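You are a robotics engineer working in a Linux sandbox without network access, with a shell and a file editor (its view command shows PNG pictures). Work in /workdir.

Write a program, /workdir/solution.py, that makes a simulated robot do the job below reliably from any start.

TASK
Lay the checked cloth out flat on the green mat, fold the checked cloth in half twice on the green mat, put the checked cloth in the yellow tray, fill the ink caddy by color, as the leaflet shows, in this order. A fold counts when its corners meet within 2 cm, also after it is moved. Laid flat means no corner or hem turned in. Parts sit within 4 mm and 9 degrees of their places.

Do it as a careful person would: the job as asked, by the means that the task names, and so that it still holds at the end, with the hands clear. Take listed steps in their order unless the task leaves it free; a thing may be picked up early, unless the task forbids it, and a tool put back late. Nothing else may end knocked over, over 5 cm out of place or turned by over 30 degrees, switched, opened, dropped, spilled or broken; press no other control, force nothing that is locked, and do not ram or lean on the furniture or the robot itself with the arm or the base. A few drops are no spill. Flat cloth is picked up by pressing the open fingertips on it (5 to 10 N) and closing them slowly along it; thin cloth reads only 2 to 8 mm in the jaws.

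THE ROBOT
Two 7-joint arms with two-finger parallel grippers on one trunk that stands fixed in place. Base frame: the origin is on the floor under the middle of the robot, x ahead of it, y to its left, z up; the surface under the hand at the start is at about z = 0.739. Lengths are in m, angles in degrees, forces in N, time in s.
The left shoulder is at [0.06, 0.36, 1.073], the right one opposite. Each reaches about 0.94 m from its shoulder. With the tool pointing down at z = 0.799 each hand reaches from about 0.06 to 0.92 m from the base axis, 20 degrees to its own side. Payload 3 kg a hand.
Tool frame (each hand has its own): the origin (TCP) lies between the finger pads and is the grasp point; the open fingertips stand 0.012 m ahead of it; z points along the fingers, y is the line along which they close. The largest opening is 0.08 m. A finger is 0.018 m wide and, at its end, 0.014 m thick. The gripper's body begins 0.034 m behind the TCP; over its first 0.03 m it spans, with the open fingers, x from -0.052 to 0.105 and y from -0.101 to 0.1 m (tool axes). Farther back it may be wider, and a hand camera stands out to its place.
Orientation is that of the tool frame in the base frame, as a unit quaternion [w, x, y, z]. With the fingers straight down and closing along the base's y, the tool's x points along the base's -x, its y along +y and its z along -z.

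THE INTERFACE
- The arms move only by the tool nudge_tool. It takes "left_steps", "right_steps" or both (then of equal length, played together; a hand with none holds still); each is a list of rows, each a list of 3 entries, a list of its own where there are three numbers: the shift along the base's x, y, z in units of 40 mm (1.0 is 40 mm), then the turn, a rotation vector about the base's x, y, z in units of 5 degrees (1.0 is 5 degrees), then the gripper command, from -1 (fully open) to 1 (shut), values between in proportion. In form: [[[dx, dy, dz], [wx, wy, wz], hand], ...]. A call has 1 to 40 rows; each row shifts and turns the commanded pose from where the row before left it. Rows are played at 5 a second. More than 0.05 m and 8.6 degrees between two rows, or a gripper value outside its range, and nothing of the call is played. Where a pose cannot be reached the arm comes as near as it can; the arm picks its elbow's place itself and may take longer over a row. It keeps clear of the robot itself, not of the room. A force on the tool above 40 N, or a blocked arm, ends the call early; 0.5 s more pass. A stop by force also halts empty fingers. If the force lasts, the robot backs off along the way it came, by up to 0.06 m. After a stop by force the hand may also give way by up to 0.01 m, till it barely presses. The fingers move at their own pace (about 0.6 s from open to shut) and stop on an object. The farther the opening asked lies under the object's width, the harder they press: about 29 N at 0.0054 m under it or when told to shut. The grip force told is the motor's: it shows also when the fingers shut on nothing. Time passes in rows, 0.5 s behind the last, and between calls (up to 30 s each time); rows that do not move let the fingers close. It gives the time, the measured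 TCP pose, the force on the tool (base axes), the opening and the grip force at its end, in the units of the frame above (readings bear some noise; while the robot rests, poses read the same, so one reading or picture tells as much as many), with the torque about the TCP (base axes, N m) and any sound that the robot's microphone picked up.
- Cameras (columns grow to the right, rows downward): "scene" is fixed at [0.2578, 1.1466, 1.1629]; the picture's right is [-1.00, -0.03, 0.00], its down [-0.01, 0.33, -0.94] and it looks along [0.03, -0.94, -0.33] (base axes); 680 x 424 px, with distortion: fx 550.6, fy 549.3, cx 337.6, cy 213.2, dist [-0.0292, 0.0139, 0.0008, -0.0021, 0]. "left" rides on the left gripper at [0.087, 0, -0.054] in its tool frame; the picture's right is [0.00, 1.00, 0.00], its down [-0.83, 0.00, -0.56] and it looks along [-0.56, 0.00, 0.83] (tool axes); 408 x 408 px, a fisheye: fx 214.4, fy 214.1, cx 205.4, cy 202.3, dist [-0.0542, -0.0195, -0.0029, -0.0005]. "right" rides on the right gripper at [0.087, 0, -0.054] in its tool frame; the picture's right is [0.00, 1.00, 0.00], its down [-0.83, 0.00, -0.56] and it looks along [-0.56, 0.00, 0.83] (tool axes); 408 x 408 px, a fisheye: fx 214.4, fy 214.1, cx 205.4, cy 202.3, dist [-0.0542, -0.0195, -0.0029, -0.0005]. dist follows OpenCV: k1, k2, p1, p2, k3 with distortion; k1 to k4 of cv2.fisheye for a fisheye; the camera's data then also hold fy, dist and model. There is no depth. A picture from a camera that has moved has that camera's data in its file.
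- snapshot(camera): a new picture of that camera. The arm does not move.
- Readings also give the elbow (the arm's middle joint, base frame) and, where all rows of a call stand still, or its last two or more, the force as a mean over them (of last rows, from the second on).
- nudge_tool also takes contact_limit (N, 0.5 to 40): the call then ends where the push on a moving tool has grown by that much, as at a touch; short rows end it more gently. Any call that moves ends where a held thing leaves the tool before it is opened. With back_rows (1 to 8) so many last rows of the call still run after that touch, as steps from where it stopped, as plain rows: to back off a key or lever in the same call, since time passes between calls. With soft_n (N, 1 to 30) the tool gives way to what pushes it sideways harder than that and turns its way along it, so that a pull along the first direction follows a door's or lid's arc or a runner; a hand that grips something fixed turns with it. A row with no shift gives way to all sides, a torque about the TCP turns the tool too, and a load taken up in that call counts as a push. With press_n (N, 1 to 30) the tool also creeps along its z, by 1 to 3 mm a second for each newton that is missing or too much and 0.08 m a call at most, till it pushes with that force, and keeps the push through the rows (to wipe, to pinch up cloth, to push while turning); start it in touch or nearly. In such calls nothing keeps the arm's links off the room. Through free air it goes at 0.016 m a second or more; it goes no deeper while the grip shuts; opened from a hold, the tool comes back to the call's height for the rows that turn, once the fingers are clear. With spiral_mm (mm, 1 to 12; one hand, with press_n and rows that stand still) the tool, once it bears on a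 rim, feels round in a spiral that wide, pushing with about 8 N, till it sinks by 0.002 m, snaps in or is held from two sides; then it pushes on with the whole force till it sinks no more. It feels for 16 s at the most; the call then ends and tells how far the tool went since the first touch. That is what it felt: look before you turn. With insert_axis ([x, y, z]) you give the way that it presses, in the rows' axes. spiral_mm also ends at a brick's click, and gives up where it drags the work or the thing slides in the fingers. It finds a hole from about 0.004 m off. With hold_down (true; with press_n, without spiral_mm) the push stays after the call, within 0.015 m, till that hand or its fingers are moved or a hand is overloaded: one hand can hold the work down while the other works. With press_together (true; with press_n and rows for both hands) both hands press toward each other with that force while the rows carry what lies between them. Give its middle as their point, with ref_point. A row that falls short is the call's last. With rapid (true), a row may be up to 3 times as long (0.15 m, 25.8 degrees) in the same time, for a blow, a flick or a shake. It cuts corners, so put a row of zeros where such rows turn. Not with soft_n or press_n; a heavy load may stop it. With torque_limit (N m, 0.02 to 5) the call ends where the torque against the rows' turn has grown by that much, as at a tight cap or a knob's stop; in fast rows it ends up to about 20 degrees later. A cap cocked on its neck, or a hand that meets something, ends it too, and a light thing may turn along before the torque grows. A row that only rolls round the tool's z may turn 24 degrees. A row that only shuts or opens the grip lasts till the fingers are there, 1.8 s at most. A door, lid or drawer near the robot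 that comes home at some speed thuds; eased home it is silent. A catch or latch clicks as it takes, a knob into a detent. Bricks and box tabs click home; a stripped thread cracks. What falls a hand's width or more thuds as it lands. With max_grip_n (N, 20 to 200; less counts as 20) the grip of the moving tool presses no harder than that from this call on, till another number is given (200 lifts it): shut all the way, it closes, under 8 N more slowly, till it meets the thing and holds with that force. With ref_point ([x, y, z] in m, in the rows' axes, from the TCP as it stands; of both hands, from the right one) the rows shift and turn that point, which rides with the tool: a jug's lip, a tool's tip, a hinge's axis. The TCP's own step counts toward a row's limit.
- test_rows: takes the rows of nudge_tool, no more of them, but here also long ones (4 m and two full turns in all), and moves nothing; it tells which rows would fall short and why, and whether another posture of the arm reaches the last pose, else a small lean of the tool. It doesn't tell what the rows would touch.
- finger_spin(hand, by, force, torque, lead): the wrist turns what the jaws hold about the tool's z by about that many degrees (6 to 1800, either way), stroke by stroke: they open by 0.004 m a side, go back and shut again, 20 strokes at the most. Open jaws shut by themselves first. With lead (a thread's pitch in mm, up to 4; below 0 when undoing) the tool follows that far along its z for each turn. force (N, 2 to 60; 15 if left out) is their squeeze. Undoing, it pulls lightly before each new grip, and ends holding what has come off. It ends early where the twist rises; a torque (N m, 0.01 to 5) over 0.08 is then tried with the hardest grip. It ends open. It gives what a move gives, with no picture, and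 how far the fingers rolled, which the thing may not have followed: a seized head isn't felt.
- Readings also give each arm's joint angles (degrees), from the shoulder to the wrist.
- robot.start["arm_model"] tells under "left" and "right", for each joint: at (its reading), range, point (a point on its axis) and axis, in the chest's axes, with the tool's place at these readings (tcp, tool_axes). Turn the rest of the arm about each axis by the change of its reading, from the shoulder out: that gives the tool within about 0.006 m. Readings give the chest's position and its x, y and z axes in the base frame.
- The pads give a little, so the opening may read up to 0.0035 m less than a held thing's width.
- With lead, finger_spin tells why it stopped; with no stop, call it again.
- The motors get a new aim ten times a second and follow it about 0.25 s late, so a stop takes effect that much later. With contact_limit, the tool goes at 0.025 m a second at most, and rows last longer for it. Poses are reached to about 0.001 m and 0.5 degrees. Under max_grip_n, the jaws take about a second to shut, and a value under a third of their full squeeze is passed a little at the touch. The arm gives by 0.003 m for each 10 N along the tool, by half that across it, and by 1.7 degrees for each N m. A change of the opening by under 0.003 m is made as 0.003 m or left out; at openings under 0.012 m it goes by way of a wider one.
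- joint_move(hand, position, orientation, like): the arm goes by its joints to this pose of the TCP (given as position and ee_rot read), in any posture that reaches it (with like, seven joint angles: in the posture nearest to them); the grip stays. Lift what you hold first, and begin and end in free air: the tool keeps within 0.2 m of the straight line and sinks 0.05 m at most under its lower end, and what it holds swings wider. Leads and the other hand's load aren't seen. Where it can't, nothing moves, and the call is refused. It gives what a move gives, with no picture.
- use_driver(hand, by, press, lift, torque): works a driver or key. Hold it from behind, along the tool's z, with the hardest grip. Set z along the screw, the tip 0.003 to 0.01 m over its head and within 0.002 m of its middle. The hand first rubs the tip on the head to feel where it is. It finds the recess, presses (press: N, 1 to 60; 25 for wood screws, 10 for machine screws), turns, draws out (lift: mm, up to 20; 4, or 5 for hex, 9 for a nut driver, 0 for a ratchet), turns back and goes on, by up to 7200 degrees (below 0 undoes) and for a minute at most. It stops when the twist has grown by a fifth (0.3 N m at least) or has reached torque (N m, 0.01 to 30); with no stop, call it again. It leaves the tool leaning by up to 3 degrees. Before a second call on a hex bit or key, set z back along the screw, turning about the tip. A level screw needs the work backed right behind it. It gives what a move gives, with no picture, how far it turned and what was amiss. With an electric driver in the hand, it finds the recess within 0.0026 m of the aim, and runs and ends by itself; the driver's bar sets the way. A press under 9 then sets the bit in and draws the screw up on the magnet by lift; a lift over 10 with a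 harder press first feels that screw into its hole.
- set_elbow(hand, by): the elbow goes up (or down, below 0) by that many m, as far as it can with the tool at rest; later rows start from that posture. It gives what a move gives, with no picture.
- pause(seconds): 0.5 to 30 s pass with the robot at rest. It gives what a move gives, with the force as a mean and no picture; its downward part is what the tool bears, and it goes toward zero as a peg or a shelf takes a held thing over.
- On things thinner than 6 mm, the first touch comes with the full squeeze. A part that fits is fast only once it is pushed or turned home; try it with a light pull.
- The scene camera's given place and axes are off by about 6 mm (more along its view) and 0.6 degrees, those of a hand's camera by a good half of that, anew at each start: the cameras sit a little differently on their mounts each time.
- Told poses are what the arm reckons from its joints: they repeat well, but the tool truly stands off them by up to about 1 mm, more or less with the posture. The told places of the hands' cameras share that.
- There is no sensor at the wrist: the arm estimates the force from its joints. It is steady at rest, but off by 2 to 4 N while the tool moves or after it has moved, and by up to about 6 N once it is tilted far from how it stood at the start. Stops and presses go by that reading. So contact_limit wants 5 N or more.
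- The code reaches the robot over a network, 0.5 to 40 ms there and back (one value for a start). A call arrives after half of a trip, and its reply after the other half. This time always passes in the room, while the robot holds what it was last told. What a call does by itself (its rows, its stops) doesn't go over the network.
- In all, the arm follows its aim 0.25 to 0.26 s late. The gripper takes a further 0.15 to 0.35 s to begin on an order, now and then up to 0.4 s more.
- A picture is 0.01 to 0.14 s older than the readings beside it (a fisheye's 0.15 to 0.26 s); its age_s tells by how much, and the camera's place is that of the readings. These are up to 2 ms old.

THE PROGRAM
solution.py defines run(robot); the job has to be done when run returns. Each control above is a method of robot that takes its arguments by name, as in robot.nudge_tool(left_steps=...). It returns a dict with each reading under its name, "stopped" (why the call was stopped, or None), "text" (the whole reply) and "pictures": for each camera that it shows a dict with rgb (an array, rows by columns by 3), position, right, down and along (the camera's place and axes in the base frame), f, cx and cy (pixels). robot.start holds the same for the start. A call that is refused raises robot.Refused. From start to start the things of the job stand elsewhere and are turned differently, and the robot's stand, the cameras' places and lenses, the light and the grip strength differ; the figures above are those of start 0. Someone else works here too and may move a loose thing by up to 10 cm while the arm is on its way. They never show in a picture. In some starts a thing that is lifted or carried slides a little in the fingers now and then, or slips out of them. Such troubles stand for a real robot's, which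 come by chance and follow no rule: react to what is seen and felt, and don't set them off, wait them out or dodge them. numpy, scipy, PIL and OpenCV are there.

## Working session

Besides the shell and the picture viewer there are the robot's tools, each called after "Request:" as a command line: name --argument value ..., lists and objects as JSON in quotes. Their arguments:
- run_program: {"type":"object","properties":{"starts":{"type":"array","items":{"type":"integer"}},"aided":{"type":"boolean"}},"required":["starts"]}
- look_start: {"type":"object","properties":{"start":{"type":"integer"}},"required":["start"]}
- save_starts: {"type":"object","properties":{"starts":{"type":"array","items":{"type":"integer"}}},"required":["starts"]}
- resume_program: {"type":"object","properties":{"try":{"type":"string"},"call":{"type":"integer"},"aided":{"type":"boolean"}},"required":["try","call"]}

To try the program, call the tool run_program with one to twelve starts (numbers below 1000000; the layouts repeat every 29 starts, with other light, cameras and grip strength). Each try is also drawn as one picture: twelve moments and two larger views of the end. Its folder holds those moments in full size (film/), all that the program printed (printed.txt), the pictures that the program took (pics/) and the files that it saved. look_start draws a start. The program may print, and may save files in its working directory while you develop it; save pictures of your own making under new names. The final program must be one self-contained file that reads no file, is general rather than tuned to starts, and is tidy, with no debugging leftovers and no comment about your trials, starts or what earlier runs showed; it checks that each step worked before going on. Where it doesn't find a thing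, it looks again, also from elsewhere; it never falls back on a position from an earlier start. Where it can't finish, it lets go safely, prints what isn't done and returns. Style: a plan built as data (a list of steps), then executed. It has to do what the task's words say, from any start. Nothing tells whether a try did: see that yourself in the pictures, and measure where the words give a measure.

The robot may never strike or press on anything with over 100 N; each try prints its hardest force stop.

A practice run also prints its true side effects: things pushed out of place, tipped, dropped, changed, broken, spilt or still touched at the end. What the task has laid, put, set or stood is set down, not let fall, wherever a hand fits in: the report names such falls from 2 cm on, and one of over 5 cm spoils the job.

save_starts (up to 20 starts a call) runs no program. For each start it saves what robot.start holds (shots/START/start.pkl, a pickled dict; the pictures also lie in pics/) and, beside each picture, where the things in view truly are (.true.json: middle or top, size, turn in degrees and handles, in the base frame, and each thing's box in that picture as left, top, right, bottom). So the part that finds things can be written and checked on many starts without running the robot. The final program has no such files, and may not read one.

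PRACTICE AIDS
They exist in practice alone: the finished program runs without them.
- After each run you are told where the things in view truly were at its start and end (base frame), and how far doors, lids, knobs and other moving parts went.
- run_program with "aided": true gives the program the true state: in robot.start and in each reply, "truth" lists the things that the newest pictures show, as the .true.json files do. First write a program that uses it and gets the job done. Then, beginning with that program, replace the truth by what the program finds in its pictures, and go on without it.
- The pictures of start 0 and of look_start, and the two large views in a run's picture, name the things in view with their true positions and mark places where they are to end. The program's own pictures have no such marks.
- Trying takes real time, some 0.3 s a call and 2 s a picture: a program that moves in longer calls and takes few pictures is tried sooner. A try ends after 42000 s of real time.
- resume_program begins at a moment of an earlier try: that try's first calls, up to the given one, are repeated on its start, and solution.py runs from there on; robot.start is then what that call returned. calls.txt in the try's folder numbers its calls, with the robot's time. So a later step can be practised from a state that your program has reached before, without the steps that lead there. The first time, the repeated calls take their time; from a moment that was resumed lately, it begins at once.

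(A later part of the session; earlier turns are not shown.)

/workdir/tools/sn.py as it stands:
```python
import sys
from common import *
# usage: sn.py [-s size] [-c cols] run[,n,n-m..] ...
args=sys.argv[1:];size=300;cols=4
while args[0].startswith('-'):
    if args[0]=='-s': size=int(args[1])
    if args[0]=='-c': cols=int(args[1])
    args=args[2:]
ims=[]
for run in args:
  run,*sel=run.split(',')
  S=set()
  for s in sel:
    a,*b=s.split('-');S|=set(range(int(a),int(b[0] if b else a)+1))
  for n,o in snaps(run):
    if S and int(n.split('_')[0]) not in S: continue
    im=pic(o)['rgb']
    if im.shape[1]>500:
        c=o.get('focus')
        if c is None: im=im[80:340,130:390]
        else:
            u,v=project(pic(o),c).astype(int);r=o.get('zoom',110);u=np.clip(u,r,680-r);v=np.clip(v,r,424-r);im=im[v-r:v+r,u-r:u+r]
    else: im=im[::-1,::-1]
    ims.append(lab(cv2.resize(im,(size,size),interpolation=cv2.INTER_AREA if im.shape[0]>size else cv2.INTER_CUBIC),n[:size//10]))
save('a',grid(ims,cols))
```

```bash
cd /workdir && cat src/80_caddy.py src/90_plan.py
```

```text
# ---------------------------------------------------------------- filling the caddy

def hand_clearance(pose, opening, points, floor):
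    """How far the fingers and the gripper's body stay from the points, and the body from the floor."""
    x, y, z = pose.r.inv().apply(points - pose.p).T
    low, high = BODY_CORNERS.min(0), BODY_CORNERS.max(0)
    thickness = np.clip(FINGER_THICKNESS + 0.33 * (FINGERTIP - z), FINGER_THICKNESS, 0.027)
    fingers = np.maximum.reduce([np.abs(x) - 0.0105, np.abs(y) - opening / 2 - thickness, z - FINGERTIP + 0.008])
    body = np.maximum.reduce([low[0] - x, x - high[0], np.abs(y) - high[1], z - high[2]])
    return min(fingers.min(), body.min(), pose.p[2] + pose.r.apply(BODY_CORNERS)[:, 2].min() - floor)


class Caddy:
    """Knows where the caddy and its parts are."""
    EXPECTED = ((0.1, -0.33), (0.02, -0.22), (0.02, -0.45), (0.1, 0.0), (-0.1, -0.33), (0.1, -0.55))
    SEARCH_ROUNDS = (((-0.07, 0.0), (-0.19, 0.075), (-0.19, -0.075)),
                     ((-0.2, -0.2), (-0.05, -0.17), (0.06, -0.08), (0.06, 0.08), (-0.05, 0.17), (-0.2, 0.2)),
                     ((-0.2, 0.33), (-0.03, 0.31), (-0.25, 0.0), (-0.03, -0.31), (-0.2, -0.33)))

    def __init__(self, table):
        self.table, self.arms = table, table.arms
        self.parts = [Part(kind, colour) for kind in KINDS for colour in range(len(COLOURS))]
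        self.seated = []
        self.hand = self.rect = self.palette = None

    @property
    def top(self):
        return self.table.z + CADDY_HEIGHT

    def loose(self):
        return [part for part in self.parts if part not in self.seated]

    def others(self, part=None):
        return [other for other in self.parts if other is not part and other.pose]

    def seat_of(self, part):
        return Pose(at(self.rect.world(part.pocket), self.top - POCKET_DEPTH + part.kind.height / 2), turn(UP, self.rect.yaw))

    def floor_at(self, xy):
        if self.rect.inset(xy) > 0:
            return self.top
        return self.table.mat_z if self.table.mat.inset(xy) > 0 else self.table.z

    def obstacles(self, part):
        """Points on the other parts, on the caddy and on a slope behind it, where the leaflet stands."""
        slope = Grid(Rect(np.array([0.2, 0.2]), np.array([0.2, 0.7]), 0.0), 0.015).xy.reshape(-1, 2)
        return np.concatenate([at(Grid(self.rect, 0.006).xy.reshape(-1, 2), self.top),
                               at(self.rect.world(slope), self.table.z + LEAFLET_SLOPE * (slope[:, 0] - 0.1)),
                               *(other.surface() for other in self.others(part))])

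    def view(self):
        return View(self.arms.picture(self.hand), self.palette)

    def look_at(self, local, height=0.2):
        return View(self.table.look_at(self.hand, self.rect.world(local), height, self.table.mat.yaw), self.palette)

    def follow(self, view):
        """Corrects the caddy's place by a view; tells whether the caddy is still about where it was."""
        rect, share = view.expect(WOOD, self.others()).fit_caddy(self.rect, self.top)
        if share < 0.3:
            return False
        self.rect = rect
        for part in self.seated:
            part.pose = self.seat_of(part)
        return True

    def find(self):
        table = self.table
        spots = ([self.rect.centre] if self.rect else []) + list(table.mat.world(self.EXPECTED))
        for spot in spots:
            hand = self.hand or table.nearer_hand(spot)
            picture = table.look_at(hand, spot, 0.22, table.mat.yaw)
            found = rough_caddy(table, picture)
            if found:
                self.hand, self.rect = hand, found[0]
                self.palette = found[1] if self.palette is None else self.palette
                if self.follow(View(picture, self.palette)):
                    return
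        raise Trouble("the caddy is not to be seen")

    def fit_camera(self):
        """Turns the hand over the caddy, and corrects the camera's mount so that all its views agree."""
        arms, hand = self.arms, self.hand
        pictures, corners = [], []
        for swing, ahead, height in ((-55, 0.0, 0.1), (0, 0.09, 0.15), (0, 0.02, 0.1), (55, 0.0, 0.1), (120, 0.0, 0.11)):
            yaw = self.rect.yaw - swing * SIDE[hand]
            pose = Pose(at(self.rect.centre + ahead * heading(yaw), self.table.z + height), facing(yaw))
            view = View(self.table.look_from(hand, pose), self.palette).expect(WOOD)
            z, rect, share = max(((z, *view.fit_caddy(self.rect, z)) for z in self.top + np.arange(-3, 4) * 0.0015),
                                 key=lambda fit: fit[2])
            if share > 0.3:
                pictures.append(view.picture)
                corners.append(view.picture.pixels(at(rect.world(self.rect.local(self.rect.corners()) * 0.6), z)))

        def misses(v):
            rect = Rect(self.rect.centre + v[:2] / 100, CADDY_SIZE * 0.6, self.rect.yaw + 3 * v[2])
            for picture in pictures:
                picture.remount(v[3:] * MOUNT_SPREAD)
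            return np.r_[np.ravel([picture.pixels(at(rect.corners(), self.top)) for picture in pictures]) - np.ravel(corners), 0.8 * v]

        if len(pictures) >= 4:
            arms.mount[hand] = least_squares(misses, np.zeros(9), loss="soft_l1").x[3:] * MOUNT_SPREAD

    def candidates(self, views, colour):
        """The spots where a part of this colour may be."""
        spots = []
        for xy in np.concatenate([view.blots(colour, self.table.z + 0.025) for view in views]):
            if self.table.mat.local(xy)[0] < 0.22 and all(np.linalg.norm(xy - spot) > 0.015 for spot in spots):
                spots.append(xy)
        return spots

    def identify(self, views, fallen, least_outline):
        """Gives each part whose place is unknown the pose that the views bear out best, if any."""
        for view in views:
            view.expect_bare(self.table, self.rect, self.others())
        offers = []
        for part in (part for part in self.parts if part.pose is None):
            turns = part.kind.standing() + (part.kind.fallen() if fallen else [])
            for xy in self.candidates(views, part.colour):
                near = sorted(views, key=lambda view: np.linalg.norm(view.picture.eye[:2] - xy))[:3]
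                floors = {self.floor_at(xy + shift) for shift in 0.012 * heading(np.arange(0, 360, 90)).T}
                for floor in floors:
                    match = best_match(near, part, turns, xy, floor, 0.025 if fallen else 0.018, COARSE)
                    if match.paint > 0.1 and match.outline > 0.3:
                        offers.append((part, refined(near, part, match, floor, COARSE)))
        for part, match in sorted(offers, key=lambda offer: -offer[1].paint - offer[1].outline):
            taken = any(np.linalg.norm((other.pose.p - match.pose.p)[:2]) < 0.021 for other in self.others())
            if part.pose is None and not taken and match.paint > 0.15 and match.outline > least_outline:
                part.pose = match.pose

    def find_parts(self):
        """Finds all parts that are not in their pockets: where they were last, then farther and farther about the caddy."""
        last_seen = []
        for part in self.loose():
            if part.pose and all(np.linalg.norm(self.rect.local(part.pose.p) - spot) > 0.07 for spot in last_seen):
                last_seen += list(self.rect.local(part.pose.p) + [[0.02, 0.045], [0.02, -0.045]])
            part.pose = None
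        views = []
        for spots in filter(len, (last_seen, *self.SEARCH_ROUNDS)):
            views += [self.look_at(local) for local in spots]
            for fallen, least_outline in ((False, 0.48), (True, 0.55)):
                self.identify(views, fallen, least_outline)
                if all(part.pose for part in self.parts):
                    return
        self.identify(views, fallen=True, least_outline=0.38)

    def confirm_loose(self, part):
        """Corrects the part's place by a close look; tells whether it is still there."""
        views = [self.view().expect_bare(self.table, self.rect, self.others(part))]
        floor = part.pose.p[2] - part.kind.rest_height(part.pose.r)
        match = best_match(views, part, [part.pose.r], part.pose.p[:2], floor, 0.005, COARSE)
        match = refined(views, part, match, floor, FINE)
        if match.score < 0.42:
            return False
        part.pose = match.pose
        return True

    def confirm_seated(self, part, views):
        seat = self.seat_of(part)
        for view in views:
            view.expect_bare(self.table, self.rect, self.others(part))
        match = best_match(views, part, [seat.r], seat.p[:2], self.top - POCKET_DEPTH, 0.0045, FINE)
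        return match.outline + 0.15 * match.paint > (0.55 if part.kind.square else 0.3)

    def note_seated(self, part):
        """Counts the part as seated; tells whether a look from where the hand is bears that out."""
        self.seated.append(part)
        part.pose = self.seat_of(part)
        view = self.view()
        return self.follow(view) and self.confirm_seated(part, [view])

    def inspect(self):
        """Finds the caddy anew, and goes on counting as seated only the parts that are seen in their pockets."""
        self.find()
        if self.seated:
            views = [self.look_at((-0.07, aside), 0.18) for aside in (0.035, -0.035)]
            self.seated = [part for part in self.seated if self.confirm_seated(part, views)]

    def take_stock(self):
        self.inspect()
        if self.loose():
            self.find_parts()


@dataclass
class Transfer:
    """A way to move a part: the pose to take it in, and the hand's orientation as it is put down."""
    part: Part
    pick: Pose
    r: Rotation
    strain: float
    spot: np.ndarray = None


class Filler:
    """The step of the job that puts the parts into the caddy."""
    LEANS = (0, 7, -7, 14, -14, 21, -22, -30, -40, -50)
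    HOVER = 0.1
    SLACK = 0.014

    def __init__(self, table):
        self.table, self.arms, self.caddy = table, table.arms, Caddy(table)
        self.transfer = None

    @property
    def hand(self):
        return self.caddy.hand

    def over(self, pose):
        return pose.raised(max(self.table.z + self.HOVER - pose.p[2], 0.055))

    def grip_width(self, part):
        return part.kind.width if part.kind.square else part.kind.width_at(part.kind.grip)

    def strain(self, pose, opening, obstacles):
        """How awkward a pose is for the hand; infinite where it cannot be had."""
        clearance = hand_clearance(pose, opening, obstacles, self.table.z)
        if clearance < 0.0015 or self.arms.reserve(self.hand, pose, self.over(pose)) < 0.008:
            return np.inf
        return (max(1 - clearance / 0.012, 0) * 2 + np.hypot(*pose.r.apply(UP)[:2]) * 3
                + (wrap(pose.yaw - self.caddy.rect.yaw) / 150) ** 2)

    def picks(self, part):
        """The poses that the part can be taken in, each with its strain."""
        kind, obstacles = part.kind, self.caddy.obstacles(part)
        floor = part.pose.p[2] - kind.rest_height(part.pose.r)
        if kind.square:
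            yaws = [angle_of(axis) + flip for axis in part.pose.r.as_matrix().T[:2] if abs(axis[2]) < 0.2 for flip in (90, 270)]
        else:
            yaws = self.caddy.rect.yaw + np.arange(0, 360, 15) if part.upright else angle_of(part.axis) + np.array([0, 180])
        poses = []
        for r in (facing(yaw, lean) for yaw, lean in product(yaws, self.LEANS)):
            if kind.square and part.upright:
                poses.append(on_tips(part.pose.p, part.pose.p[2] + kind.grip - FINGERTIP, r))
            else:
                spot = part.pose.p + part.axis * (0.0 if kind.square else kind.grip)
                poses.append(Pose(at(spot, max(spot[2], on_tips(spot, floor + 0.002, r).p[2])), r))
        for higher in (0.0, 0.004, 0.008):
            options = [(pose.raised(higher), self.strain(pose.raised(higher), self.grip_width(part) + self.SLACK, obstacles))
                       for pose in poses]
            if any(strain < np.inf for _, strain in options) or kind.square:
                break
        return [(pose, strain) for pose, strain in options if strain < np.inf]

    def holding_pose(self, part, pick, r, xy, floor):
        """The hand's pose, turned to r, when the part taken at pick rests on the floor at xy."""
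        swing = r * pick.r.inv()
        return Pose(at(xy, floor + part.kind.rest_height(swing * part.pose.r)) + swing.apply(pick.p - part.pose.p), r)

    def into_pocket(self, part):
        """The easiest transfer of the part straight into its pocket, or None."""
        caddy, obstacles, options = self.caddy, self.caddy.obstacles(part), []
        for pick, strain in self.picks(part) if part.upright else ():
            for swing in (0, 90, -90, 180) if part.kind.square else (0, 20, -20, 45, -45):
                r = turn(UP, caddy.rect.yaw + swing - pick.yaw) * pick.r
                place = self.holding_pose(part, pick, r, caddy.rect.world(part.pocket), caddy.top - POCKET_DEPTH)
                options.append(Transfer(part, pick, r, strain + self.strain(place, self.grip_width(part) + 0.006, obstacles)))
        return min((option for option in options if option.strain < np.inf), key=lambda option: option.strain, default=None)

    def free_spot(self, part):
        """A spot of the mat with room about it, near the part and at an easy distance for the arm."""
        mat = self.table.mat
        spots = Grid(Rect(mat.centre, mat.size - [0.17, 0.1], mat.yaw), 0.02).xy.reshape(-1, 2)
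        room = np.minimum(cKDTree(self.caddy.obstacles(part)[:, :2]).query(spots)[0], 0.14)
        return spots[np.argmin(np.abs(np.linalg.norm(spots - self.arms.shoulder[self.hand][:2], axis=1) - 0.52)
                               + 0.3 * np.linalg.norm(spots - part.pose.p[:2], axis=1) - 3 * room)]

    def onto_mat(self, part):
        """The easiest transfer of the part to the mat, or None. A fallen part is raised there, or laid ready for that."""
        obstacles, spot, options = self.caddy.obstacles(part), self.free_spot(part), []
        bearing = self.arms.bearing(self.hand, spot)
        picks = sorted(self.picks(part), key=lambda option: option[1])
        for pick, strain in picks[:1] if part.upright else picks:
            for swing, lean in product((0, 60, -60, 120, 180), [None] if part.upright else range(-56, 31, 4)):
                yaw = bearing - swing * SIDE[self.hand]
                r = turn(UP, yaw - pick.yaw) * pick.r if lean is None else facing(yaw, lean)
                axis = (r * pick.r.inv()).apply(part.axis)
                tilt = np.degrees(np.arccos(np.clip(axis[2], -1, 1)))
                amiss = tilt if tilt < max(part.tilt - 65, 20) else 200 + abs(tilt - 90) + 60 * axis[:2] @ heading(bearing)
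                place = self.holding_pose(part, pick, r, spot, self.table.mat_z)
                options.append(Transfer(part, pick, r, strain + amiss / 2 + self.strain(place, 0.05, obstacles), spot))
        return min((option for option in options if option.strain < np.inf), key=lambda option: option.strain, default=None)

    def next_transfer(self):
        """The next move: fallen parts are stood up, then the kinds go in in the leaflet's order, past what is in the way."""
        loose = self.caddy.loose()
        known = [part for part in loose if part.pose]
        due = [part for part in known if part.kind is loose[0].kind]
        if not due:
            raise Trouble(f"the {loose[0].name} is not to be seen")
        distance = {part: np.linalg.norm(part.pose.p - due[0].pose.p) for part in known}
        in_the_way = sorted((part for part in known if 0 < distance[part] < 0.13), key=distance.get)
        for way, parts in ((self.onto_mat, [part for part in known if not part.upright]), (self.into_pocket, due),
                           (self.onto_mat, due), *((self.onto_mat, [part]) for part in in_the_way)):
            options = [option for option in map(way, parts) if option]
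            if options:
                return min(options, key=lambda option: option.strain)
        raise Trouble(f"the fingers find no way to the {due[0].name}")

    def check_hold(self, part):
        if abs(self.arms.opening(self.hand) - self.grip_width(part)) > 0.0065:
            raise Trouble(f"the {part.name} is not in the fingers")

    def take(self, transfer):
        """Takes the part after a close look, and makes the transfer's pick the pose that it was taken in."""
        arms, hand, part = self.arms, self.hand, transfer.part
        self.table.make_room(hand, part.pose.p)
        self.table.travel({hand: self.over(transfer.pick)}, self.grip_width(part) + self.SLACK, self.HOVER)
        seen = part.pose
        if not self.caddy.confirm_loose(part):
            raise Trouble(f"the {part.name} is no longer where it was")
        swing = turn(UP, (part.pose.r * seen.r.inv()).as_rotvec(degrees=True)[2])
        pick = transfer.pick.turned(swing, seen.p).shifted(at(part.pose.p - seen.p, 0))
        arms.move({hand: self.over(pick).raised(-0.01)}, 0.05, within=0.0015)
        if arms.touch_down(hand, pick, 7.0, 0.025):
            raise Trouble(f"the fingers met something beside the {part.name}")
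        arms.set_opening([hand], 0.0)
        transfer.pick = arms.pose(hand)
        closing = transfer.pick.r.apply([0, 1, 0])
        part.pose = part.pose.shifted(closing * (closing @ (transfer.pick.p - part.pose.p)))
        self.check_hold(part)

    def carry(self, transfer, goal):
        """Takes the held part to the hand's goal, just high enough over what stands on the way."""
        arms, hand, part = self.arms, self.hand, transfer.part
        start, obstacles = arms.pose(hand), self.caddy.obstacles(part)
        beside = cKDTree(np.linspace(start.p[:2], goal.p[:2], 40)).query(obstacles[:, :2])[0]
        hanging = transfer.pick.p[2] - part.pose.p[2] + (part.kind.height / 2 if part.upright else part.kind.radius)
        z = max(obstacles[beside < 0.032, 2].max(initial=self.table.mat_z) + hanging + 0.015,
                obstacles[beside < 0.05, 2].max(initial=self.table.mat_z) + FINGERTIP + 0.012, start.p[2], goal.p[2])
        self.table.make_room(hand, goal.p)
        self.table.travel({hand: goal}, clearance=z - self.table.z, speed=0.15)
        self.check_hold(part)

    def let_go(self, wider):
        arms, hand = self.arms, self.hand
        arms.set_opening([hand], arms.opening(hand) + wider)
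        arms.move({hand: self.over(arms.pose(hand))}, 0.1)

    def set_down(self, transfer):
        """Sets the held part on the mat, where it settles on its foot if it is upright enough."""
        spot = self.free_spot(transfer.part) if transfer.spot is None else transfer.spot
        place = self.holding_pose(transfer.part, transfer.pick, transfer.r, spot, self.table.mat_z)
        self.carry(transfer, place.raised(0.025))
        self.arms.touch_down(self.hand, place.raised(-0.003), 5.0)
        transfer.part.pose = transfer.part.pose.shifted(at(spot - transfer.part.pose.p[:2], 0))
        self.let_go(0.02)

    def insert(self, transfer):
        """Lowers the held part into its pocket, feeling for it if need be; tells whether it went in."""
        arms, hand, caddy, part = self.arms, self.hand, self.caddy, transfer.part
        yaw = caddy.rect.yaw

        def place():
            r = turn(UP, caddy.rect.yaw - yaw) * transfer.r
            return self.holding_pose(part, transfer.pick, r, caddy.rect.world(part.pocket), caddy.top - POCKET_DEPTH)

        def sunk():
            return arms.pose(hand).p[2] < place().p[2] + 0.0025

        self.carry(transfer, place().raised(POCKET_DEPTH + 0.035))
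        if not caddy.follow(caddy.view()):
            caddy.find()
            self.carry(transfer, place().raised(POCKET_DEPTH + 0.035))
        arms.move({hand: place().raised(POCKET_DEPTH + 0.015)}, 0.05, within=0.001)
        arms.touch_down(hand, place().raised(-0.001), 6.0)
        if not sunk():
            arms.play({hand: [(arms.pose(hand), 0.0)] * 3}, press_n=8, spiral_mm=6, insert_axis=[0, 0, -1])
        self.check_hold(part)
        return sunk()

    def move(self, transfer):
        """Does a transfer; tells whether the part went into its pocket."""
        self.transfer = transfer
        self.take(transfer)
        if transfer.spot is not None or not self.insert(transfer):
            self.set_down(transfer)
            return False
        self.let_go(0.007)
        return True

    def release(self):
        """Sets down on the mat the part that the fingers still hold, if any, and opens them."""
        if self.hand is None or self.arms.asked_opening[self.hand]:
            return
        lifted = self.arms.pose(self.hand).gap(self.transfer.pick)[0] > 0.005
        if lifted and self.arms.opening(self.hand) > 0.004:
            self.set_down(self.transfer)
        else:
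            self.let_go(0.02)

    def fill(self):
        caddy = self.caddy
        if caddy.rect is None:
            caddy.find()
            caddy.fit_camera()
        caddy.take_stock()
        for _ in range(2 * len(caddy.parts)):
            if not caddy.loose():
                return
            transfer = self.next_transfer()
            if not (self.move(transfer) and caddy.note_seated(transfer.part)):
                caddy.take_stock()

    def is_filled(self):
        self.caddy.inspect()
        return not self.caddy.loose()


# ---------------------------------------------------------------- the plan

@dataclass
class Step:
    """A step of the job: what it is to bring about, how it is done and checked, and how the hands let go if it fails."""
    goal: str
    act: Callable
    holds: Callable
    attempts: int
    let_go: Callable = lambda: None
    spoils_last: bool = False


def make_plan(robot):
    table = Table(Arms(robot))
    cloth, filler = Cloth(table), Filler(table)
    release = cloth.fingers.release
    return [
        Step("find the mat and the table's edge", table.survey, lambda: table.edge is not None, 3),
        Step("lay the cloth out flat on the mat", cloth.lay_flat, cloth.is_flat, 12, release),
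        Step("fold the cloth in half", cloth.fold_once, cloth.is_halved, 5, release, spoils_last=True),
        Step("fold the cloth in half again", cloth.fold_again, cloth.is_quartered, 4, release, spoils_last=True),
        Step("put the cloth in the tray", cloth.stow, cloth.is_stowed, 3, release, spoils_last=True),
        Step("fill the ink caddy by colour", filler.fill, filler.is_filled, 10, filler.release),
        Step("take the hands clear", table.withdraw, table.hands_clear, 2),
    ]


def execute(plan, troubles):
    """Does the steps in order; after a failure it goes on from the last result that still holds. Gives the steps left."""
    def attempt(action):
        try:
            return action()
        except troubles as trouble:
            print(f"Trouble: {trouble}")

    done = 0
    while done < len(plan) and plan[done].attempts:
        step = plan[done]
        step.attempts -= 1
        attempt(step.act)
        attempt(step.let_go)
        if attempt(step.holds):
            print(f"Done: {step.goal}")
            done += 1
        else:
            while plan[done].spoils_last and not attempt(plan[done - 1].holds):
                done -= 1
    return plan[done:]


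def run(robot):
    for step in execute(make_plan(robot), (Trouble, robot.Refused)):
        print(f"Not done: {step.goal}")
```

```bash
cd /workdir && cat exp/dev.py exp/devc.py exp/devh.py exp/e47.py exp/e50.py tools/build.sh
```

```text
# ---- development hooks
import pickle, os, time, sys, traceback
_T0 = time.time(); _N = [0]; TRUTH = {}
np.set_printoptions(precision=4, suppress=True, linewidth=200)
def log(*a):
    with open('log.txt', 'a') as f: print(*a, file=f)
_picture = Arms.picture
def _pic(self, hand):
    o = self.robot.snapshot(camera=hand)
    for t in o.get('truth') or []: TRUTH.setdefault(t['name'], {}).update(t)
    p = Picture(o["pictures"][hand], self.pose(hand), self.opening(hand), self.mount[hand])
    names = [f.name for f in traceback.extract_stack()[:-1] if f.filename == __file__ or 'solution' in f.filename]
    names = [n for n in names if n not in ('run', 'look_at', 'look_from', '<listcomp>', '<lambda>', '_w')]
    _N[0] += 1; p.number = _N[0]
    pickle.dump(dict(o, tool=(p.tool.p, p.tool.r.as_quat()), opening=p.opening, mount=self.mount[hand], clock=self.state['clock'], table=getattr(self, 'tab', None) and self.tab.mat and (self.tab.mat.centre, self.tab.mat.size, self.tab.mat.yaw, self.tab.mat_z)),
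                open('snap%03d_%s_%s.pkl' % (_N[0], hand[0], '.'.join(names[-2:])), 'wb'))
    return p
Arms.picture = _pic
_play = Arms.play
def _pl(self, tracks, **k):
    s = _play(self, tracks, **k)
    extra = [l for l in self.state['text'].split('\n') if not l.startswith(('stops so far', 'left_', 'right_', 'chest', 'clock', 'left joints', 'right joints'))]
    with open('moves.txt', 'a') as f:
        print('%.1f' % self.state['clock'], '%.0f' % (time.time() - _T0), '.'.join(x.name for x in traceback.extract_stack()[-5:-1]), k, *[(h, len(t), t[-1][0].p, self.pose(h).p, '%.1f' % self.pose(h).gap(t[-1][0])[1], self.opening(h), self.state[h + '_gripper_force'], self.state[h + '_contact_force'], self.state[h + '_joint angles']) for h, t in tracks.items()], extra, file=f)
    if extra and 'as much as was asked' not in extra[0] and not ('press_n' in k and 'left the tool' in extra[0]): log('   !! %.1f' % self.state['clock'], '.'.join(x.name for x in traceback.extract_stack()[-4:-1]), ' | '.join(extra)[:110])
    return s
Arms.play = _pl
_tinit = Table.__init__
def _ti(self, arms): _tinit(self, arms); arms.tab = self
Table.__init__ = _ti
_survey = Table.survey
def _sv(self):
    key = '/workdir/exp/cal_%s.pkl' % os.getcwd().split('start')[-1]
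    if self.arms.robot.start.get('clock', 1) > 0:
        c, s, y, self.mat_z, self.arms.mount = pickle.load(open(key, 'rb')); self.mat = Rect(c, s, y)
        self.arms.asked_opening = {h: self.arms.opening(h) if self.arms.state[h + '_gripper_force'] < 2 else 0 for h in HANDS}
        return
    _survey(self)
    pickle.dump((self.mat.centre, self.mat.size, self.mat.yaw, self.mat_z, self.arms.mount), open(key, 'wb'))
    log('survey', self.mat, '%.4f' % self.mat_z, self.arms.mount, TRUTH.get('green mat'))
Table.survey = _sv
def true_cloth():
    return np.array(TRUTH['checked cloth']['own_corners']) if 'checked cloth' in TRUTH else None
def mm(v): return str((np.asarray(v) * 1000).round().astype(int).tolist()).replace(' ', '')
def variant():
    k = int(open('/workdir/exp/k').read()); open('/workdir/exp/k', 'w').write(str(k + 1)); return k
def scene(a, tag='', focus=None, zoom=70, quietly=False):
    o = a.robot.snapshot(camera='scene')
    for t in o.get('truth') or []: TRUTH.setdefault(t['name'], {}).update(t)
    _N[0] += 1
    c = TRUTH.get('checked cloth')
    if focus is None and c: focus = np.array(c['centre']) + [0, 0, 0.02]
    pickle.dump(dict(o, focus=focus, zoom=zoom), open('snap%03d_s_%s.pkl' % (_N[0], tag), 'wb'))
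    if c and tag and not quietly: log('  #%d %s' % (_N[0], tag), (true_cloth() * 1000).round().astype(int).tolist(), 'top', c['top_z'], 'open', c['lies_open'])
    return true_cloth()
def quiet(f):
    def _w(robot):
        try: f(robot)
        except Exception as e:
            open('crash.txt', 'w').write(traceback.format_exc()); print('CRASH', repr(e), [(x.name, x.lineno) for x in traceback.extract_tb(e.__traceback__)[-4:]])
    return _w
def fold_report():
    c = true_cloth() * 1000
    m, t = TRUTH['green mat'], TRUTH.get('yellow tray')
    ref = t if t and np.linalg.norm(c.mean(0)[:2] / 1000 - (t.get('centre') or t['top'])[:2]) < 0.14 else m
    c = np.c_[Rect(np.zeros(2), 0, wrap(ref['yaw'], 90)).local(c), c[:, 2]]
    D = np.linalg.norm(c[:, None] - c, axis=-1); P = np.linalg.norm((c[:, None] - c)[..., :2], axis=-1)
    if D.max() < 90: return 'ALL4 %.0f ' % D.max() + mm((c[[2, 3, 0]] - c[1]) / 1000)
    for pairs in (((0, 1), (3, 2)), ((0, 3), (1, 2))):
        if max(D[p] for p in pairs) < 90: return 'HALF ' + mm([(c[i] - c[j]) / 1000 for i, j in pairs])
    return 'sides ' + str([int(D[i, i - 1]) for i in range(4)])
def watch(cls, name, pic=True):
    f = getattr(cls, name)
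    def _w(self, *a, **k):
        try: return f(self, *a, **k)
        finally:
            ar = self.arms
            aided = 'truth' in ar.robot.start
            if aided: scene(ar, name, quietly=True)
            log('%.0f' % ar.state['clock'], 'c%d' % _CALLS[0], '#%d' % _N[0], name, *[round(ar.opening(h) * 1000, 1) for h in HANDS if 0 < ar.opening(h) < 0.012], *([fold_report(), 'top %.0f' % (1000 * (TRUTH['checked cloth']['top_z'] - ar.tab.mat_z)), TRUTH['checked cloth']['lies_open']] if aided else []))
    setattr(cls, name, _w)
_CALLS = [0]
_ainit = Arms.__init__
class _Counted:
    def __init__(s, r): s._r = r
    def __getattr__(s, n):
        v = getattr(s._r, n)
        if n in ('start', 'Refused'): return v
        _CALLS[0] += 1; return v
def _ai(self, robot): _ainit(self, _Counted(robot))
Arms.__init__ = _ai
_sinit = Sight.__init__
def _si(self, table, pictures, *a, **k):
    _sinit(self, table, pictures, *a, **k); r = self.rect
    log('   sight', [p.number for p in pictures], 'at', mm(table.mat.local(r.centre)), 'size', mm(r.size), 'yaw %.1f' % (r.yaw - table.mat.yaw), 'area %.2f' % (self.area / CLOTH_SIDE ** 2), 'gaps', mm(self.corner_gaps()))
Sight.__init__ = _si
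_follow = Sight.follow
def _fo(self, frame, outline):
    m = _follow(self, frame, outline); log('   follow', mm(frame.local(m.world([0.15, 0])) - [0.15, 0]), '%.1f' % (m.yaw - frame.yaw)); return m
Sight.follow = _fo
for _n in ('pinch', 'unpleat', 'pat', 'slide', 'let_go'): watch(Fingers, _n)
watch(Fingers, 'take_overhang')
START = int(os.getcwd().split('start')[-1])
def closeup(t, xy, yaw, hand=None, h=0.022):
    a = t.arms; r = facing(yaw, 22)
    pose = on_tips(np.asarray(xy)[:2] + 0.005 * heading(yaw), t.mat_z + h, r)
    hand = hand or max(HANDS, key=lambda k: min(a.reserve(k, pose), 0.05) + 0.001 * SIDE[k])
    if a.reserve(hand, pose) < 0.01: return
    t.make_room(hand, xy); t.travel({hand: pose}, FULL_OPENING); a.picture(hand)
PRESS=8
_ch=Cloth.choose_hold
def _c(self,*a):
    r=_ch(self,*a);log('   hold',r[0].hand,r[0].yaw,r[0].lean,'%.2f'%r[1],r[2]);return r
Cloth.choose_hold=_c
_to=Fingers.take_overhang
def _t(self,hold,*a):
    try: _to(self,hold,*a)
    finally: self.arms.picture(hold.hand);log('   tilt %.0f'%np.degrees(np.arccos(-self.arms.pose(hold.hand).r.apply(UP)[2])))
Fingers.take_overhang=_t
def rep(a,tag):
    scene(a,tag,quietly=True);log('%.0f'%a.state['clock'],'c%d'%_CALLS[0],'#%d'%_N[0],tag,fold_report(),'top %.0f'%(1000*(TRUTH['checked cloth']['top_z']-a.tab.mat_z)))
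def d_press(t,f,xy,yaw,force,rows=10,opening=0.0,floor=None,to=None,hands=HANDS):
    a=t.arms; floor=t.mat_z if floor is None else floor
    hand,rs=t.stance([xy]+([to] if to is not None else []),[yaw],hands); r=rs[0]
    t.make_room(hand,xy)
    p={hand:on_tips(xy,floor,r)}
    f.hover(p,opening);f.land(p)
    s=a.pose(hand); d=at(to-xy,0) if to is not None else np.zeros(3)
    a.play({hand:[(Pose(s.p+d*k,r),opening) for k in np.r_[0,np.linspace(0,1,rows)]]},press_n=force,insert_axis=[0,0,-1])
    rep(a,'  down')
    a.lift([hand],0.04)
class _S:
    def smooth(self, start, end, floor, hands=HANDS):
        """Smooths the cloth from start to end, in strokes of one finger while the other holds it down."""
        ahead, length = unit(end - start), np.linalg.norm(end - start) - FINGER_THICKNESS
        strokes = int(np.ceil(length / FULL_OPENING))
        stride = length / strokes
        spots = [start + ahead * (FINGER_THICKNESS / 2 + stride * k) for k in range(strokes)]
        hand, rs = self.table.stance([xy + ahead * stride / 4 for xy in spots], [angle_of(ahead) + 90], hands)
        self.table.make_room(hand, min(start, end, key=lambda xy: SIDE[hand] * xy[1]))
        for xy, r in zip(spots, rs):
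            pose = {hand: on_tips(xy, floor, r)}
            self.hover(pose, 0.002, 0.09 if xy is spots[0] else 0.0)
            self.land(pose)
            self.arms.play({hand: [(self.arms.pose(hand).shifted(at(ahead, 0) * opening / 2), opening)
                                   for opening in np.linspace(0.01, stride, 9)]}, press_n=PRESS, insert_axis=[0, 0, -1])
            self.arms.lift([hand], self.HOVER)

Fingers.smooth=_S.smooth
def loc(t):
    c=true_cloth();return mm(np.c_[t.mat.local(c),c[:,2]-t.mat_z])
def hrep(t,tag):
    scene(t.arms,tag,zoom=130,quietly=True);log('%.0f'%t.arms.state['clock'],'c%d'%_CALLS[0],'#%d'%_N[0],tag,loc(t),TRUTH['checked cloth']['lies_open'])
SHIFT=0.0
PATS=[[-0.055,0.0],[-0.055,-0.055],[-0.055,0.055],[0.0,0.06]]
_print=print
def print(*a,**k):
    if 'file' in k: return _print(*a,**k)
    log('>>',*a)
    if not a[0].startswith('Done'): _print(*a)
_pat=Fingers.pat
def _p(self,*a,**k):
    if 'truth' in self.arms.robot.start: rep(self.arms,'released')
    _pat(self,*a,**k)
Fingers.pat=_p
def inward_at(sight,tip):
    near=sight.grid.xy[sight.mask&(np.linalg.norm(sight.grid.xy-tip,axis=-1)<0.045)]
    return unit(near.mean(0)-tip)
def is_clear(t,pose):
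    corners=pose.p+pose.r.apply(BODY_CORNERS);x,y=t.mat.local(corners).T;z=corners[:,2]-t.z
    return (x-z/LEAFLET_SLOPE).max()<0.185 and not np.any((y<-0.21)&(z<0.07))
class Sp:
    def __init__(s,c): s.c=c;s.t=c.table;s.a=c.arms;s.f=c.fingers
    def grip(s,hand,sight,tip,swings,W=0.05):
        t=s.t;inward=inward_at(sight,tip);spot=tip+(W/2+0.016)*inward
        if t.mat.local(tip)[0]<t.edge+0.003: return
        for sw in swings:
            r=t.leaning(hand,[spot],angle_of(inward)+90*SIDE[hand]+sw)
            p=on_tips(spot,t.mat_z,r)
            if not t.shortfall(hand,[spot],r) and is_clear(t,p): log('   grip',hand,mm(t.mat.local(tip)),'inward %.0f'%angle_of(inward),sw);return p
    def take(s,hand,p,W=0.05):
        s.f.hover({hand:p},W,0.13);s.f.pinch({hand:p},W);s.a.picture(hand)
        return s.f.holding([hand])
    def take_tip(s,hand,look,pick):
        for W in (0.06,0.076):
            sight=Sight(s.t,[s.t.look_at(hand,*look)])
            if s.take(hand,s.grip(hand,sight,pick(sight.outline),(0,20,-20,40,-40,60,-60,180),W),W): return
        raise Trouble('missed')
    def stretch(s,x,h,yaw):
        t,a,f=s.t,s.a,s.f;lane=t.mat.shifted(s.c.HOME)
        span=np.linalg.norm(a.pose('left').p-a.pose('right').p)
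        def pose(k,sp): return on_tips(lane.world([x,SIDE[k]*sp/2+0.03]),t.mat_z+h,facing(t.mat.yaw-SIDE[k]*yaw))
        a.lift(HANDS,0.1)
        f.draw({k:pose(k,span) for k in HANDS},0.15)
        hrep(t,'hang')
        st=a.glide({k:pose(k,0.4) for k in HANDS},0.025,contact_limit=6)
        sp=np.linalg.norm(a.pose('left').p-a.pose('right').p)
        log('   span %.3f %.3f'%(span,sp),bool(st),[a.state[k+'_contact_force'] for k in HANDS],[a.opening(k) for k in HANDS])
        hrep(t,'stretched')
        return sp-0.012
    def spread(s,sight):
        t,a,f,c=s.t,s.a,s.f,s.c;mat=t.mat
        first='left' if mat.centre[1]>-0.05 else 'right';second=OTHER[first];sd=SIDE[first]
        order=np.argsort(-np.linalg.norm(sight.outline-sight.middle,axis=1))[::5]
        p=next(filter(None,(s.grip(first,sight,sight.outline[k],(0,180)) for k in order)))
        t.make_room(first,p.p);t.make_room(first,mat.world([0,0.08-0.22*sd]));s.take(first,p)
        a.lift([first],0.2)
        way=[a.within_reach(first,on_tips(mat.world([-0.05,0.09+sd*y]),t.mat_z+np.interp(y,[-0.24,0.14,0.2],[0.42,0.05,0.02]),facing(mat.yaw))) for y in np.linspace(-0.24,0.2,24)]
        f.draw({first:way[0]},0.15);hrep(t,'hang');f.carry({first:way});hrep(t,'laid1')
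        s.take_tip(second,(mat.world([-0.05,0.09-0.17*sd]),0.25,mat.yaw),lambda o:o[np.linalg.norm(o-a.pose(first).p[:2],axis=1).argmax()])
        span=s.stretch(0.0,0.28,20)
        lane=mat.shifted([0,0.06])
        def lay(xs,hs,yaw,span):
            up={k:t.leaning(k,lane.world([[x,SIDE[k]*span/2] for x in xs]),mat.yaw-SIDE[k]*yaw) for k in HANDS}
            o=np.argsort(xs)
            ways={k:[on_tips(lane.world([x,SIDE[k]*span/2]),t.mat_z+np.interp(x,np.array(xs)[o],np.array(hs)[o]),up[k]) for x in np.linspace(xs[0],xs[-1],24)] for k in HANDS}
            f.draw({k:w[0] for k,w in ways.items()});f.carry(ways)
        lay([0.11,-0.1,-0.16],[0.25,0.05,0.02],20,span);hrep(t,'laid2')
        f.let_go([first],-mat.axes[0])
        s.take_tip(first,(mat.world([0.03,0.06+0.08*sd]),0.25,mat.yaw-45*sd),lambda o:o[mat.local(o)[:,0].argmax()])
        span=s.stretch(-0.15,0.32,45)
        lane=mat.shifted(c.HOME)
        lay([-0.2,0.03,0.09],[0.28,0.04,0.015],45,span);hrep(t,'laid3')
        for k in HANDS: f.unpleat([k],heading(mat.yaw+45*SIDE[k]))
        hrep(t,'end')
_mr=Table.make_room
Table.make_room=lambda s,h,xy: None if not s.arms.asked_opening[OTHER[h]] else _mr(s,h,xy)
def run(robot):
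    a=Arms(robot);t=Table(a);t.survey();t.edge=-0.2045;c=Cloth(t)
    Sp(c).spread(c.look([t.mat.world([-0.08,0.33])],0.3))
    s=c.look_at_mat()
#!/bin/bash
# build.sh [extra files appended]
cd /workdir; cat src/*.py "$@" > solution.py; cat src/*.py > tools/sol.py
if [ $# -gt 0 ]; then echo 'run = quiet(run)' >> solution.py; fi
python3 -m py_compile solution.py
```

```bash
cd /workdir && for s in 1 3 8 10 13 21; do echo == $s; grep -E "HALF|ALL4|hold |tilt" runs/093_start$s/log.txt | cut -c1-110; done; cat tools/lg.sh tools/hv.sh tools/ed.py
```

```text
== 1
135 c84 #24 let_go HALF [[9,3,-2],[-4,-5,-1]] top 16 0.52
135 c85 #25 released HALF [[9,3,-2],[-4,-5,-1]] top 16
152 c92 #26 pat HALF [[9,3,-2],[-3,-4,-1]] top 11 0.52
   hold right 90 0 -0.03 -22
175 c108 #31 slide HALF [[3,-8,-2],[-4,4,-4]] top 13 0.52
196 c122 #33 take_overhang 2.7 HALF [[3,-8,-2],[-3,4,0]] top 31 0.51
   tilt 30
205 c127 #35 released ALL4 15 [[9,9,0],[1,6,-6],[4,-3,-8]] top 24
223 c133 #36 pat ALL4 15 [[12,9,0],[4,9,-6],[7,0,-8]] top 23 0.27
   hold left -90 0 -0.09 20
252 c150 #41 slide ALL4 16 [[-1,-16,-3],[4,-11,-4],[-4,-7,-8]] top 17 0.27
271 c163 #43 take_overhang 4.2 ALL4 17 [[-4,-17,-1],[0,-14,-9],[-3,-10,-6]] top 44 0.25
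   tilt 30
296 c178 #47 released ALL4 18 [[8,-14,-2],[15,-10,-5],[7,-14,-7]] top 31
303 c182 #48 pat ALL4 21 [[9,-16,0],[16,-11,-2],[13,-16,-4]] top 26 0.23
== 3
154 c97 #26 let_go HALF [[8,3,-2],[-3,-2,-1]] top 16 0.52
154 c98 #27 released HALF [[8,3,-2],[-3,-2,-1]] top 16
173 c105 #28 pat HALF [[10,3,-2],[-2,-2,-1]] top 12 0.52
   hold right 90 0 -0.06 -12
200 c121 #33 slide HALF [[3,-9,-2],[-2,2,-3]] top 14 0.53
218 c134 #35 take_overhang 2.6 HALF [[3,-9,-2],[-1,4,-2]] top 33 0.51
   tilt 30
228 c139 #37 released ALL4 16 [[11,9,0],[-1,6,-5],[3,-3,-7]] top 29
239 c143 #38 pat ALL4 16 [[12,12,-1],[0,8,-5],[4,-1,-7]] top 26 0.26
   hold left -90 0 0.00 20
277 c162 #43 slide ALL4 17 [[0,-16,-1],[7,-5,-6],[-2,-1,-10]] top 24 0.27
297 c176 #45 take_overhang 4.3 ALL4 18 [[-1,-18,-2],[4,-8,-11],[2,-5,-9]] top 42 0.25
   tilt 30
321 c191 #49 released ALL4 17 [[10,-14,1],[10,-2,-4],[6,-6,-6]] top 30
329 c195 #50 pat ALL4 18 [[10,-14,-1],[11,-1,-4],[9,-8,-6]] top 31 0.25
== 8
139 c86 #24 let_go HALF [[6,4,-2],[-3,-1,-1]] top 18 0.52
139 c87 #25 released HALF [[6,4,-2],[-3,-1,-1]] top 18
157 c94 #26 pat HALF [[8,6,-2],[3,2,-1]] top 12 0.52
   hold right 90 0 0.00 -22
186 c111 #31 slide HALF [[7,-8,-2],[2,-3,0]] top 13 0.52
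211 c126 #33 take_overhang 2.5 HALF [[6,-8,-2],[3,-3,-2]] top 35 0.5
   tilt 30
220 c131 #35 released ALL4 14 [[7,8,-1],[5,9,-5],[12,1,-7]] top 33
238 c137 #36 pat ALL4 17 [[10,6,-2],[8,7,-6],[15,-2,-8]] top 24 0.26
   hold left -90 0 0.00 20
273 c155 #41 slide ALL4 20 [[-3,-12,-2],[-1,-12,-8],[-10,-10,-14]] top 23 0.27
293 c169 #43 take_overhang 4.3 ALL4 13 [[-4,-12,0],[-2,-12,-5],[-6,-9,0]] top 43 0.24
   tilt 30
318 c184 #47 released ALL4 17 [[5,-11,-3],[5,-11,-7],[-2,-14,-9]] top 26
325 c188 #48 pat ALL4 17 [[4,-12,-3],[5,-11,-7],[-2,-14,-9]] top 25 0.26
528 c329 #103 parts [1,-1,1] tilt 88/90 [0,-1,0] [-1,-1,0] [0,-1,0] [-1,-2,-1] [-2,-2,-1] [-1,0,-1]
600 c383 #128 parts [2,-1,0] tilt 90/90 [0,-1,0] [0,-1,0] [0,-1,0] [-1,-1,-1] [-1,-2,-1] [-2,1,-1]
670 c437 #153 parts [2,-1,0] tilt 90/90 [0,-2,0] [0,0,0] [-1,-1,0] [-1,-2,-1] [0,-2,-1] [-1,0,-1]
746 c491 #178 parts [2,-1,0] tilt 90/90 [0,-2,0] [-1,0,0] [0,-1,0] [-1,-2,-1] [1,-3,-1] [-2,0,-1]
818 c545 #203 parts [2,-1,0] tilt 90/90 [0,-2,0] [0,-1,0] [0,-1,0] [-1,-2,-1] [-1,-2,-1] [-1,0,-1]
891 c599 #228 parts [2,-1,0] tilt 90/90 [0,-1,0] [0,0,0] [0,-1,0] [-1,-1,-1] [-1,-3,-1] [-2,0,-1]
947 c641 #247 parts [2,0,0] tilt 92/90 [0,-2,0] [0,-1,0] [0,-1,0] [-1,-1,-1] [0,-2,-1] [-1,0,-1]
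1014 c695 #272 parts [2,-1,0] tilt 92/90 [0,-2,0] [0,0,0] [0,-1,0] [-1,-1,-1] [-1,-2,-1] [-1,0,-1]
1066 c737 #291 parts [2,0,0] tilt 90/90 [0,-1,0] [0,0,0] [1,-2,0] [-1,-2,-1] [-1,-4,-1] [-1,0,-1]
== 10
133 c83 #24 let_go HALF [[7,3,-2],[-3,-1,-1]] top 18 0.52
133 c84 #25 released HALF [[7,3,-2],[-3,-1,-1]] top 18
151 c91 #26 pat HALF [[10,2,-2],[-1,-2,-1]] top 13 0.52
   hold right 90 0 -0.06 -22
174 c107 #31 slide HALF [[2,-10,-2],[0,0,-2]] top 14 0.53
196 c121 #33 take_overhang 2.8 HALF [[2,-10,-2],[1,-1,-2]] top 38 0.51
   tilt 30
206 c126 #35 released ALL4 12 [[4,3,0],[-3,10,-5],[-1,0,-7]] top 30
224 c132 #36 pat ALL4 16 [[10,6,-1],[0,15,-6],[1,4,-8]] top 21 0.28
   hold left -90 0 -0.09 20
253 c149 #41 slide ALL4 17 [[-1,-12,-2],[12,-9,-8],[3,-4,-12]] top 21 0.29
272 c162 #43 take_overhang 5.6 ALL4 20 [[0,-12,-2],[6,-9,-17],[2,-5,-11]] top 45 0.27
   tilt 31
298 c177 #47 released ALL4 18 [[7,-7,-1],[17,1,-5],[5,-1,-7]] top 25
305 c181 #48 pat ALL4 18 [[7,-7,-1],[17,1,-5],[5,-1,-7]] top 25 0.28
== 13
160 c103 #27 let_go HALF [[9,3,-2],[-4,-3,-2]] top 17 0.52
160 c104 #28 released HALF [[9,3,-2],[-4,-3,-2]] top 17
179 c111 #29 pat HALF [[9,3,-2],[-1,-3,-2]] top 12 0.52
   hold right 90 0 -0.03 -22
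209 c128 #34 slide HALF [[4,-9,-2],[-3,0,-5]] top 12 0.53
227 c141 #36 take_overhang 2.6 HALF [[4,-9,-2],[-2,2,-1]] top 32 0.5
   tilt 30
236 c146 #38 released ALL4 11 [[3,2,-3],[-3,3,-5],[1,-7,-7]] top 23
248 c150 #39 pat ALL4 9 [[3,2,-3],[-3,6,-5],[0,-3,-7]] top 17 0.27
   hold left -90 0 0.00 20
287 c170 #44 slide ALL4 10 [[-1,-4,-4],[6,-3,-5],[-2,1,-9]] top 17 0.28
305 c183 #46 take_overhang 4.4 ALL4 11 [[-1,-3,-1],[3,-3,-10],[1,2,-8]] top 44 0.25
   tilt 31
329 c198 #50 released ALL4 11 [[3,-6,-2],[9,1,-6],[1,-2,-9]] top 27
336 c202 #51 pat ALL4 10 [[3,-5,-3],[9,2,-5],[1,-1,-7]] top 25 0.26
== 21
147 c97 #26 let_go HALF [[7,4,-2],[-2,-1,-2]] top 16 0.52
147 c98 #27 released HALF [[7,4,-2],[-2,-1,-2]] top 16
166 c105 #28 pat HALF [[9,4,-2],[1,0,-2]] top 13 0.52
   hold right 90 0 -0.06 -2
192 c121 #33 slide HALF [[4,-9,-2],[0,-1,-1]] top 14 0.54
211 c134 #35 take_overhang 2.6 HALF [[4,-8,-2],[2,-2,-3]] top 35 0.51
   tilt 30
220 c139 #37 released ALL4 19 [[9,8,-1],[-7,4,-5],[-3,-6,-7]] top 26
232 c144 #38 pat ALL4 18 [[12,12,-2],[-3,8,-6],[2,-1,-8]] top 24 0.28
   hold left -90 0 0.00 20
268 c162 #43 slide ALL4 18 [[-2,-17,-2],[9,-5,-7],[-1,-1,-11]] top 24 0.29
288 c176 #45 take_overhang 4.3 ALL4 19 [[-6,-16,-3],[2,-4,-13],[0,0,-11]] top 42 0.26
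   tilt 30
313 c191 #49 released ALL4 14 [[9,-11,0],[12,1,-5],[5,-3,-7]] top 25
320 c195 #50 pat ALL4 13 [[8,-11,-1],[12,1,-5],[6,-3,-7]] top 22 0.27
#!/bin/bash
cd /workdir; for d in runs/$1*; do echo == $d; grep -v ^survey $d/log.txt | grep -E "${2:-.}" | cut -c1-170; done
#!/bin/bash
cd /workdir/tools; rm -f ../v/a.png; python3 sn.py -s ${3:-300} -c ${4:-6} $(for d in ../runs/$1*; do echo ${d#../runs/},$(ls $d | grep ^snap | grep -E "$2" | cut -c5-7 | sed 's/^0*//' | paste -sd,),999; done)
def sub(f,a,b):
    f='/workdir/src/'+[x for x in __import__('os').listdir('/workdir/src') if x.startswith(f)][0] if len(f)==2 else f
    s=open(f).read(); assert s.count(a)==1,(f,a,s.count(a)); open(f,'w').write(s.replace(a,b))
def fn(f,name,new):
    """replace a def (method or function) by new text"""
    import re
    f='/workdir/src/'+[x for x in __import__('os').listdir('/workdir/src') if x.startswith(f)][0] if len(f)==2 else f
    s=open(f).read(); ms=list(re.finditer(r'^( *)def %s\(.*\n(?:(?:\1 +.*)?\n)*'%name,s,re.M)); assert len(ms)==1,(name,len(ms)); m=ms[0]
    tail=m.group(0)[len(m.group(0).rstrip('\n')):]
    open(f,'w').write(s[:m.start()]+(new.strip('\n')+tail if new.strip() else '')+s[m.end():])
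```

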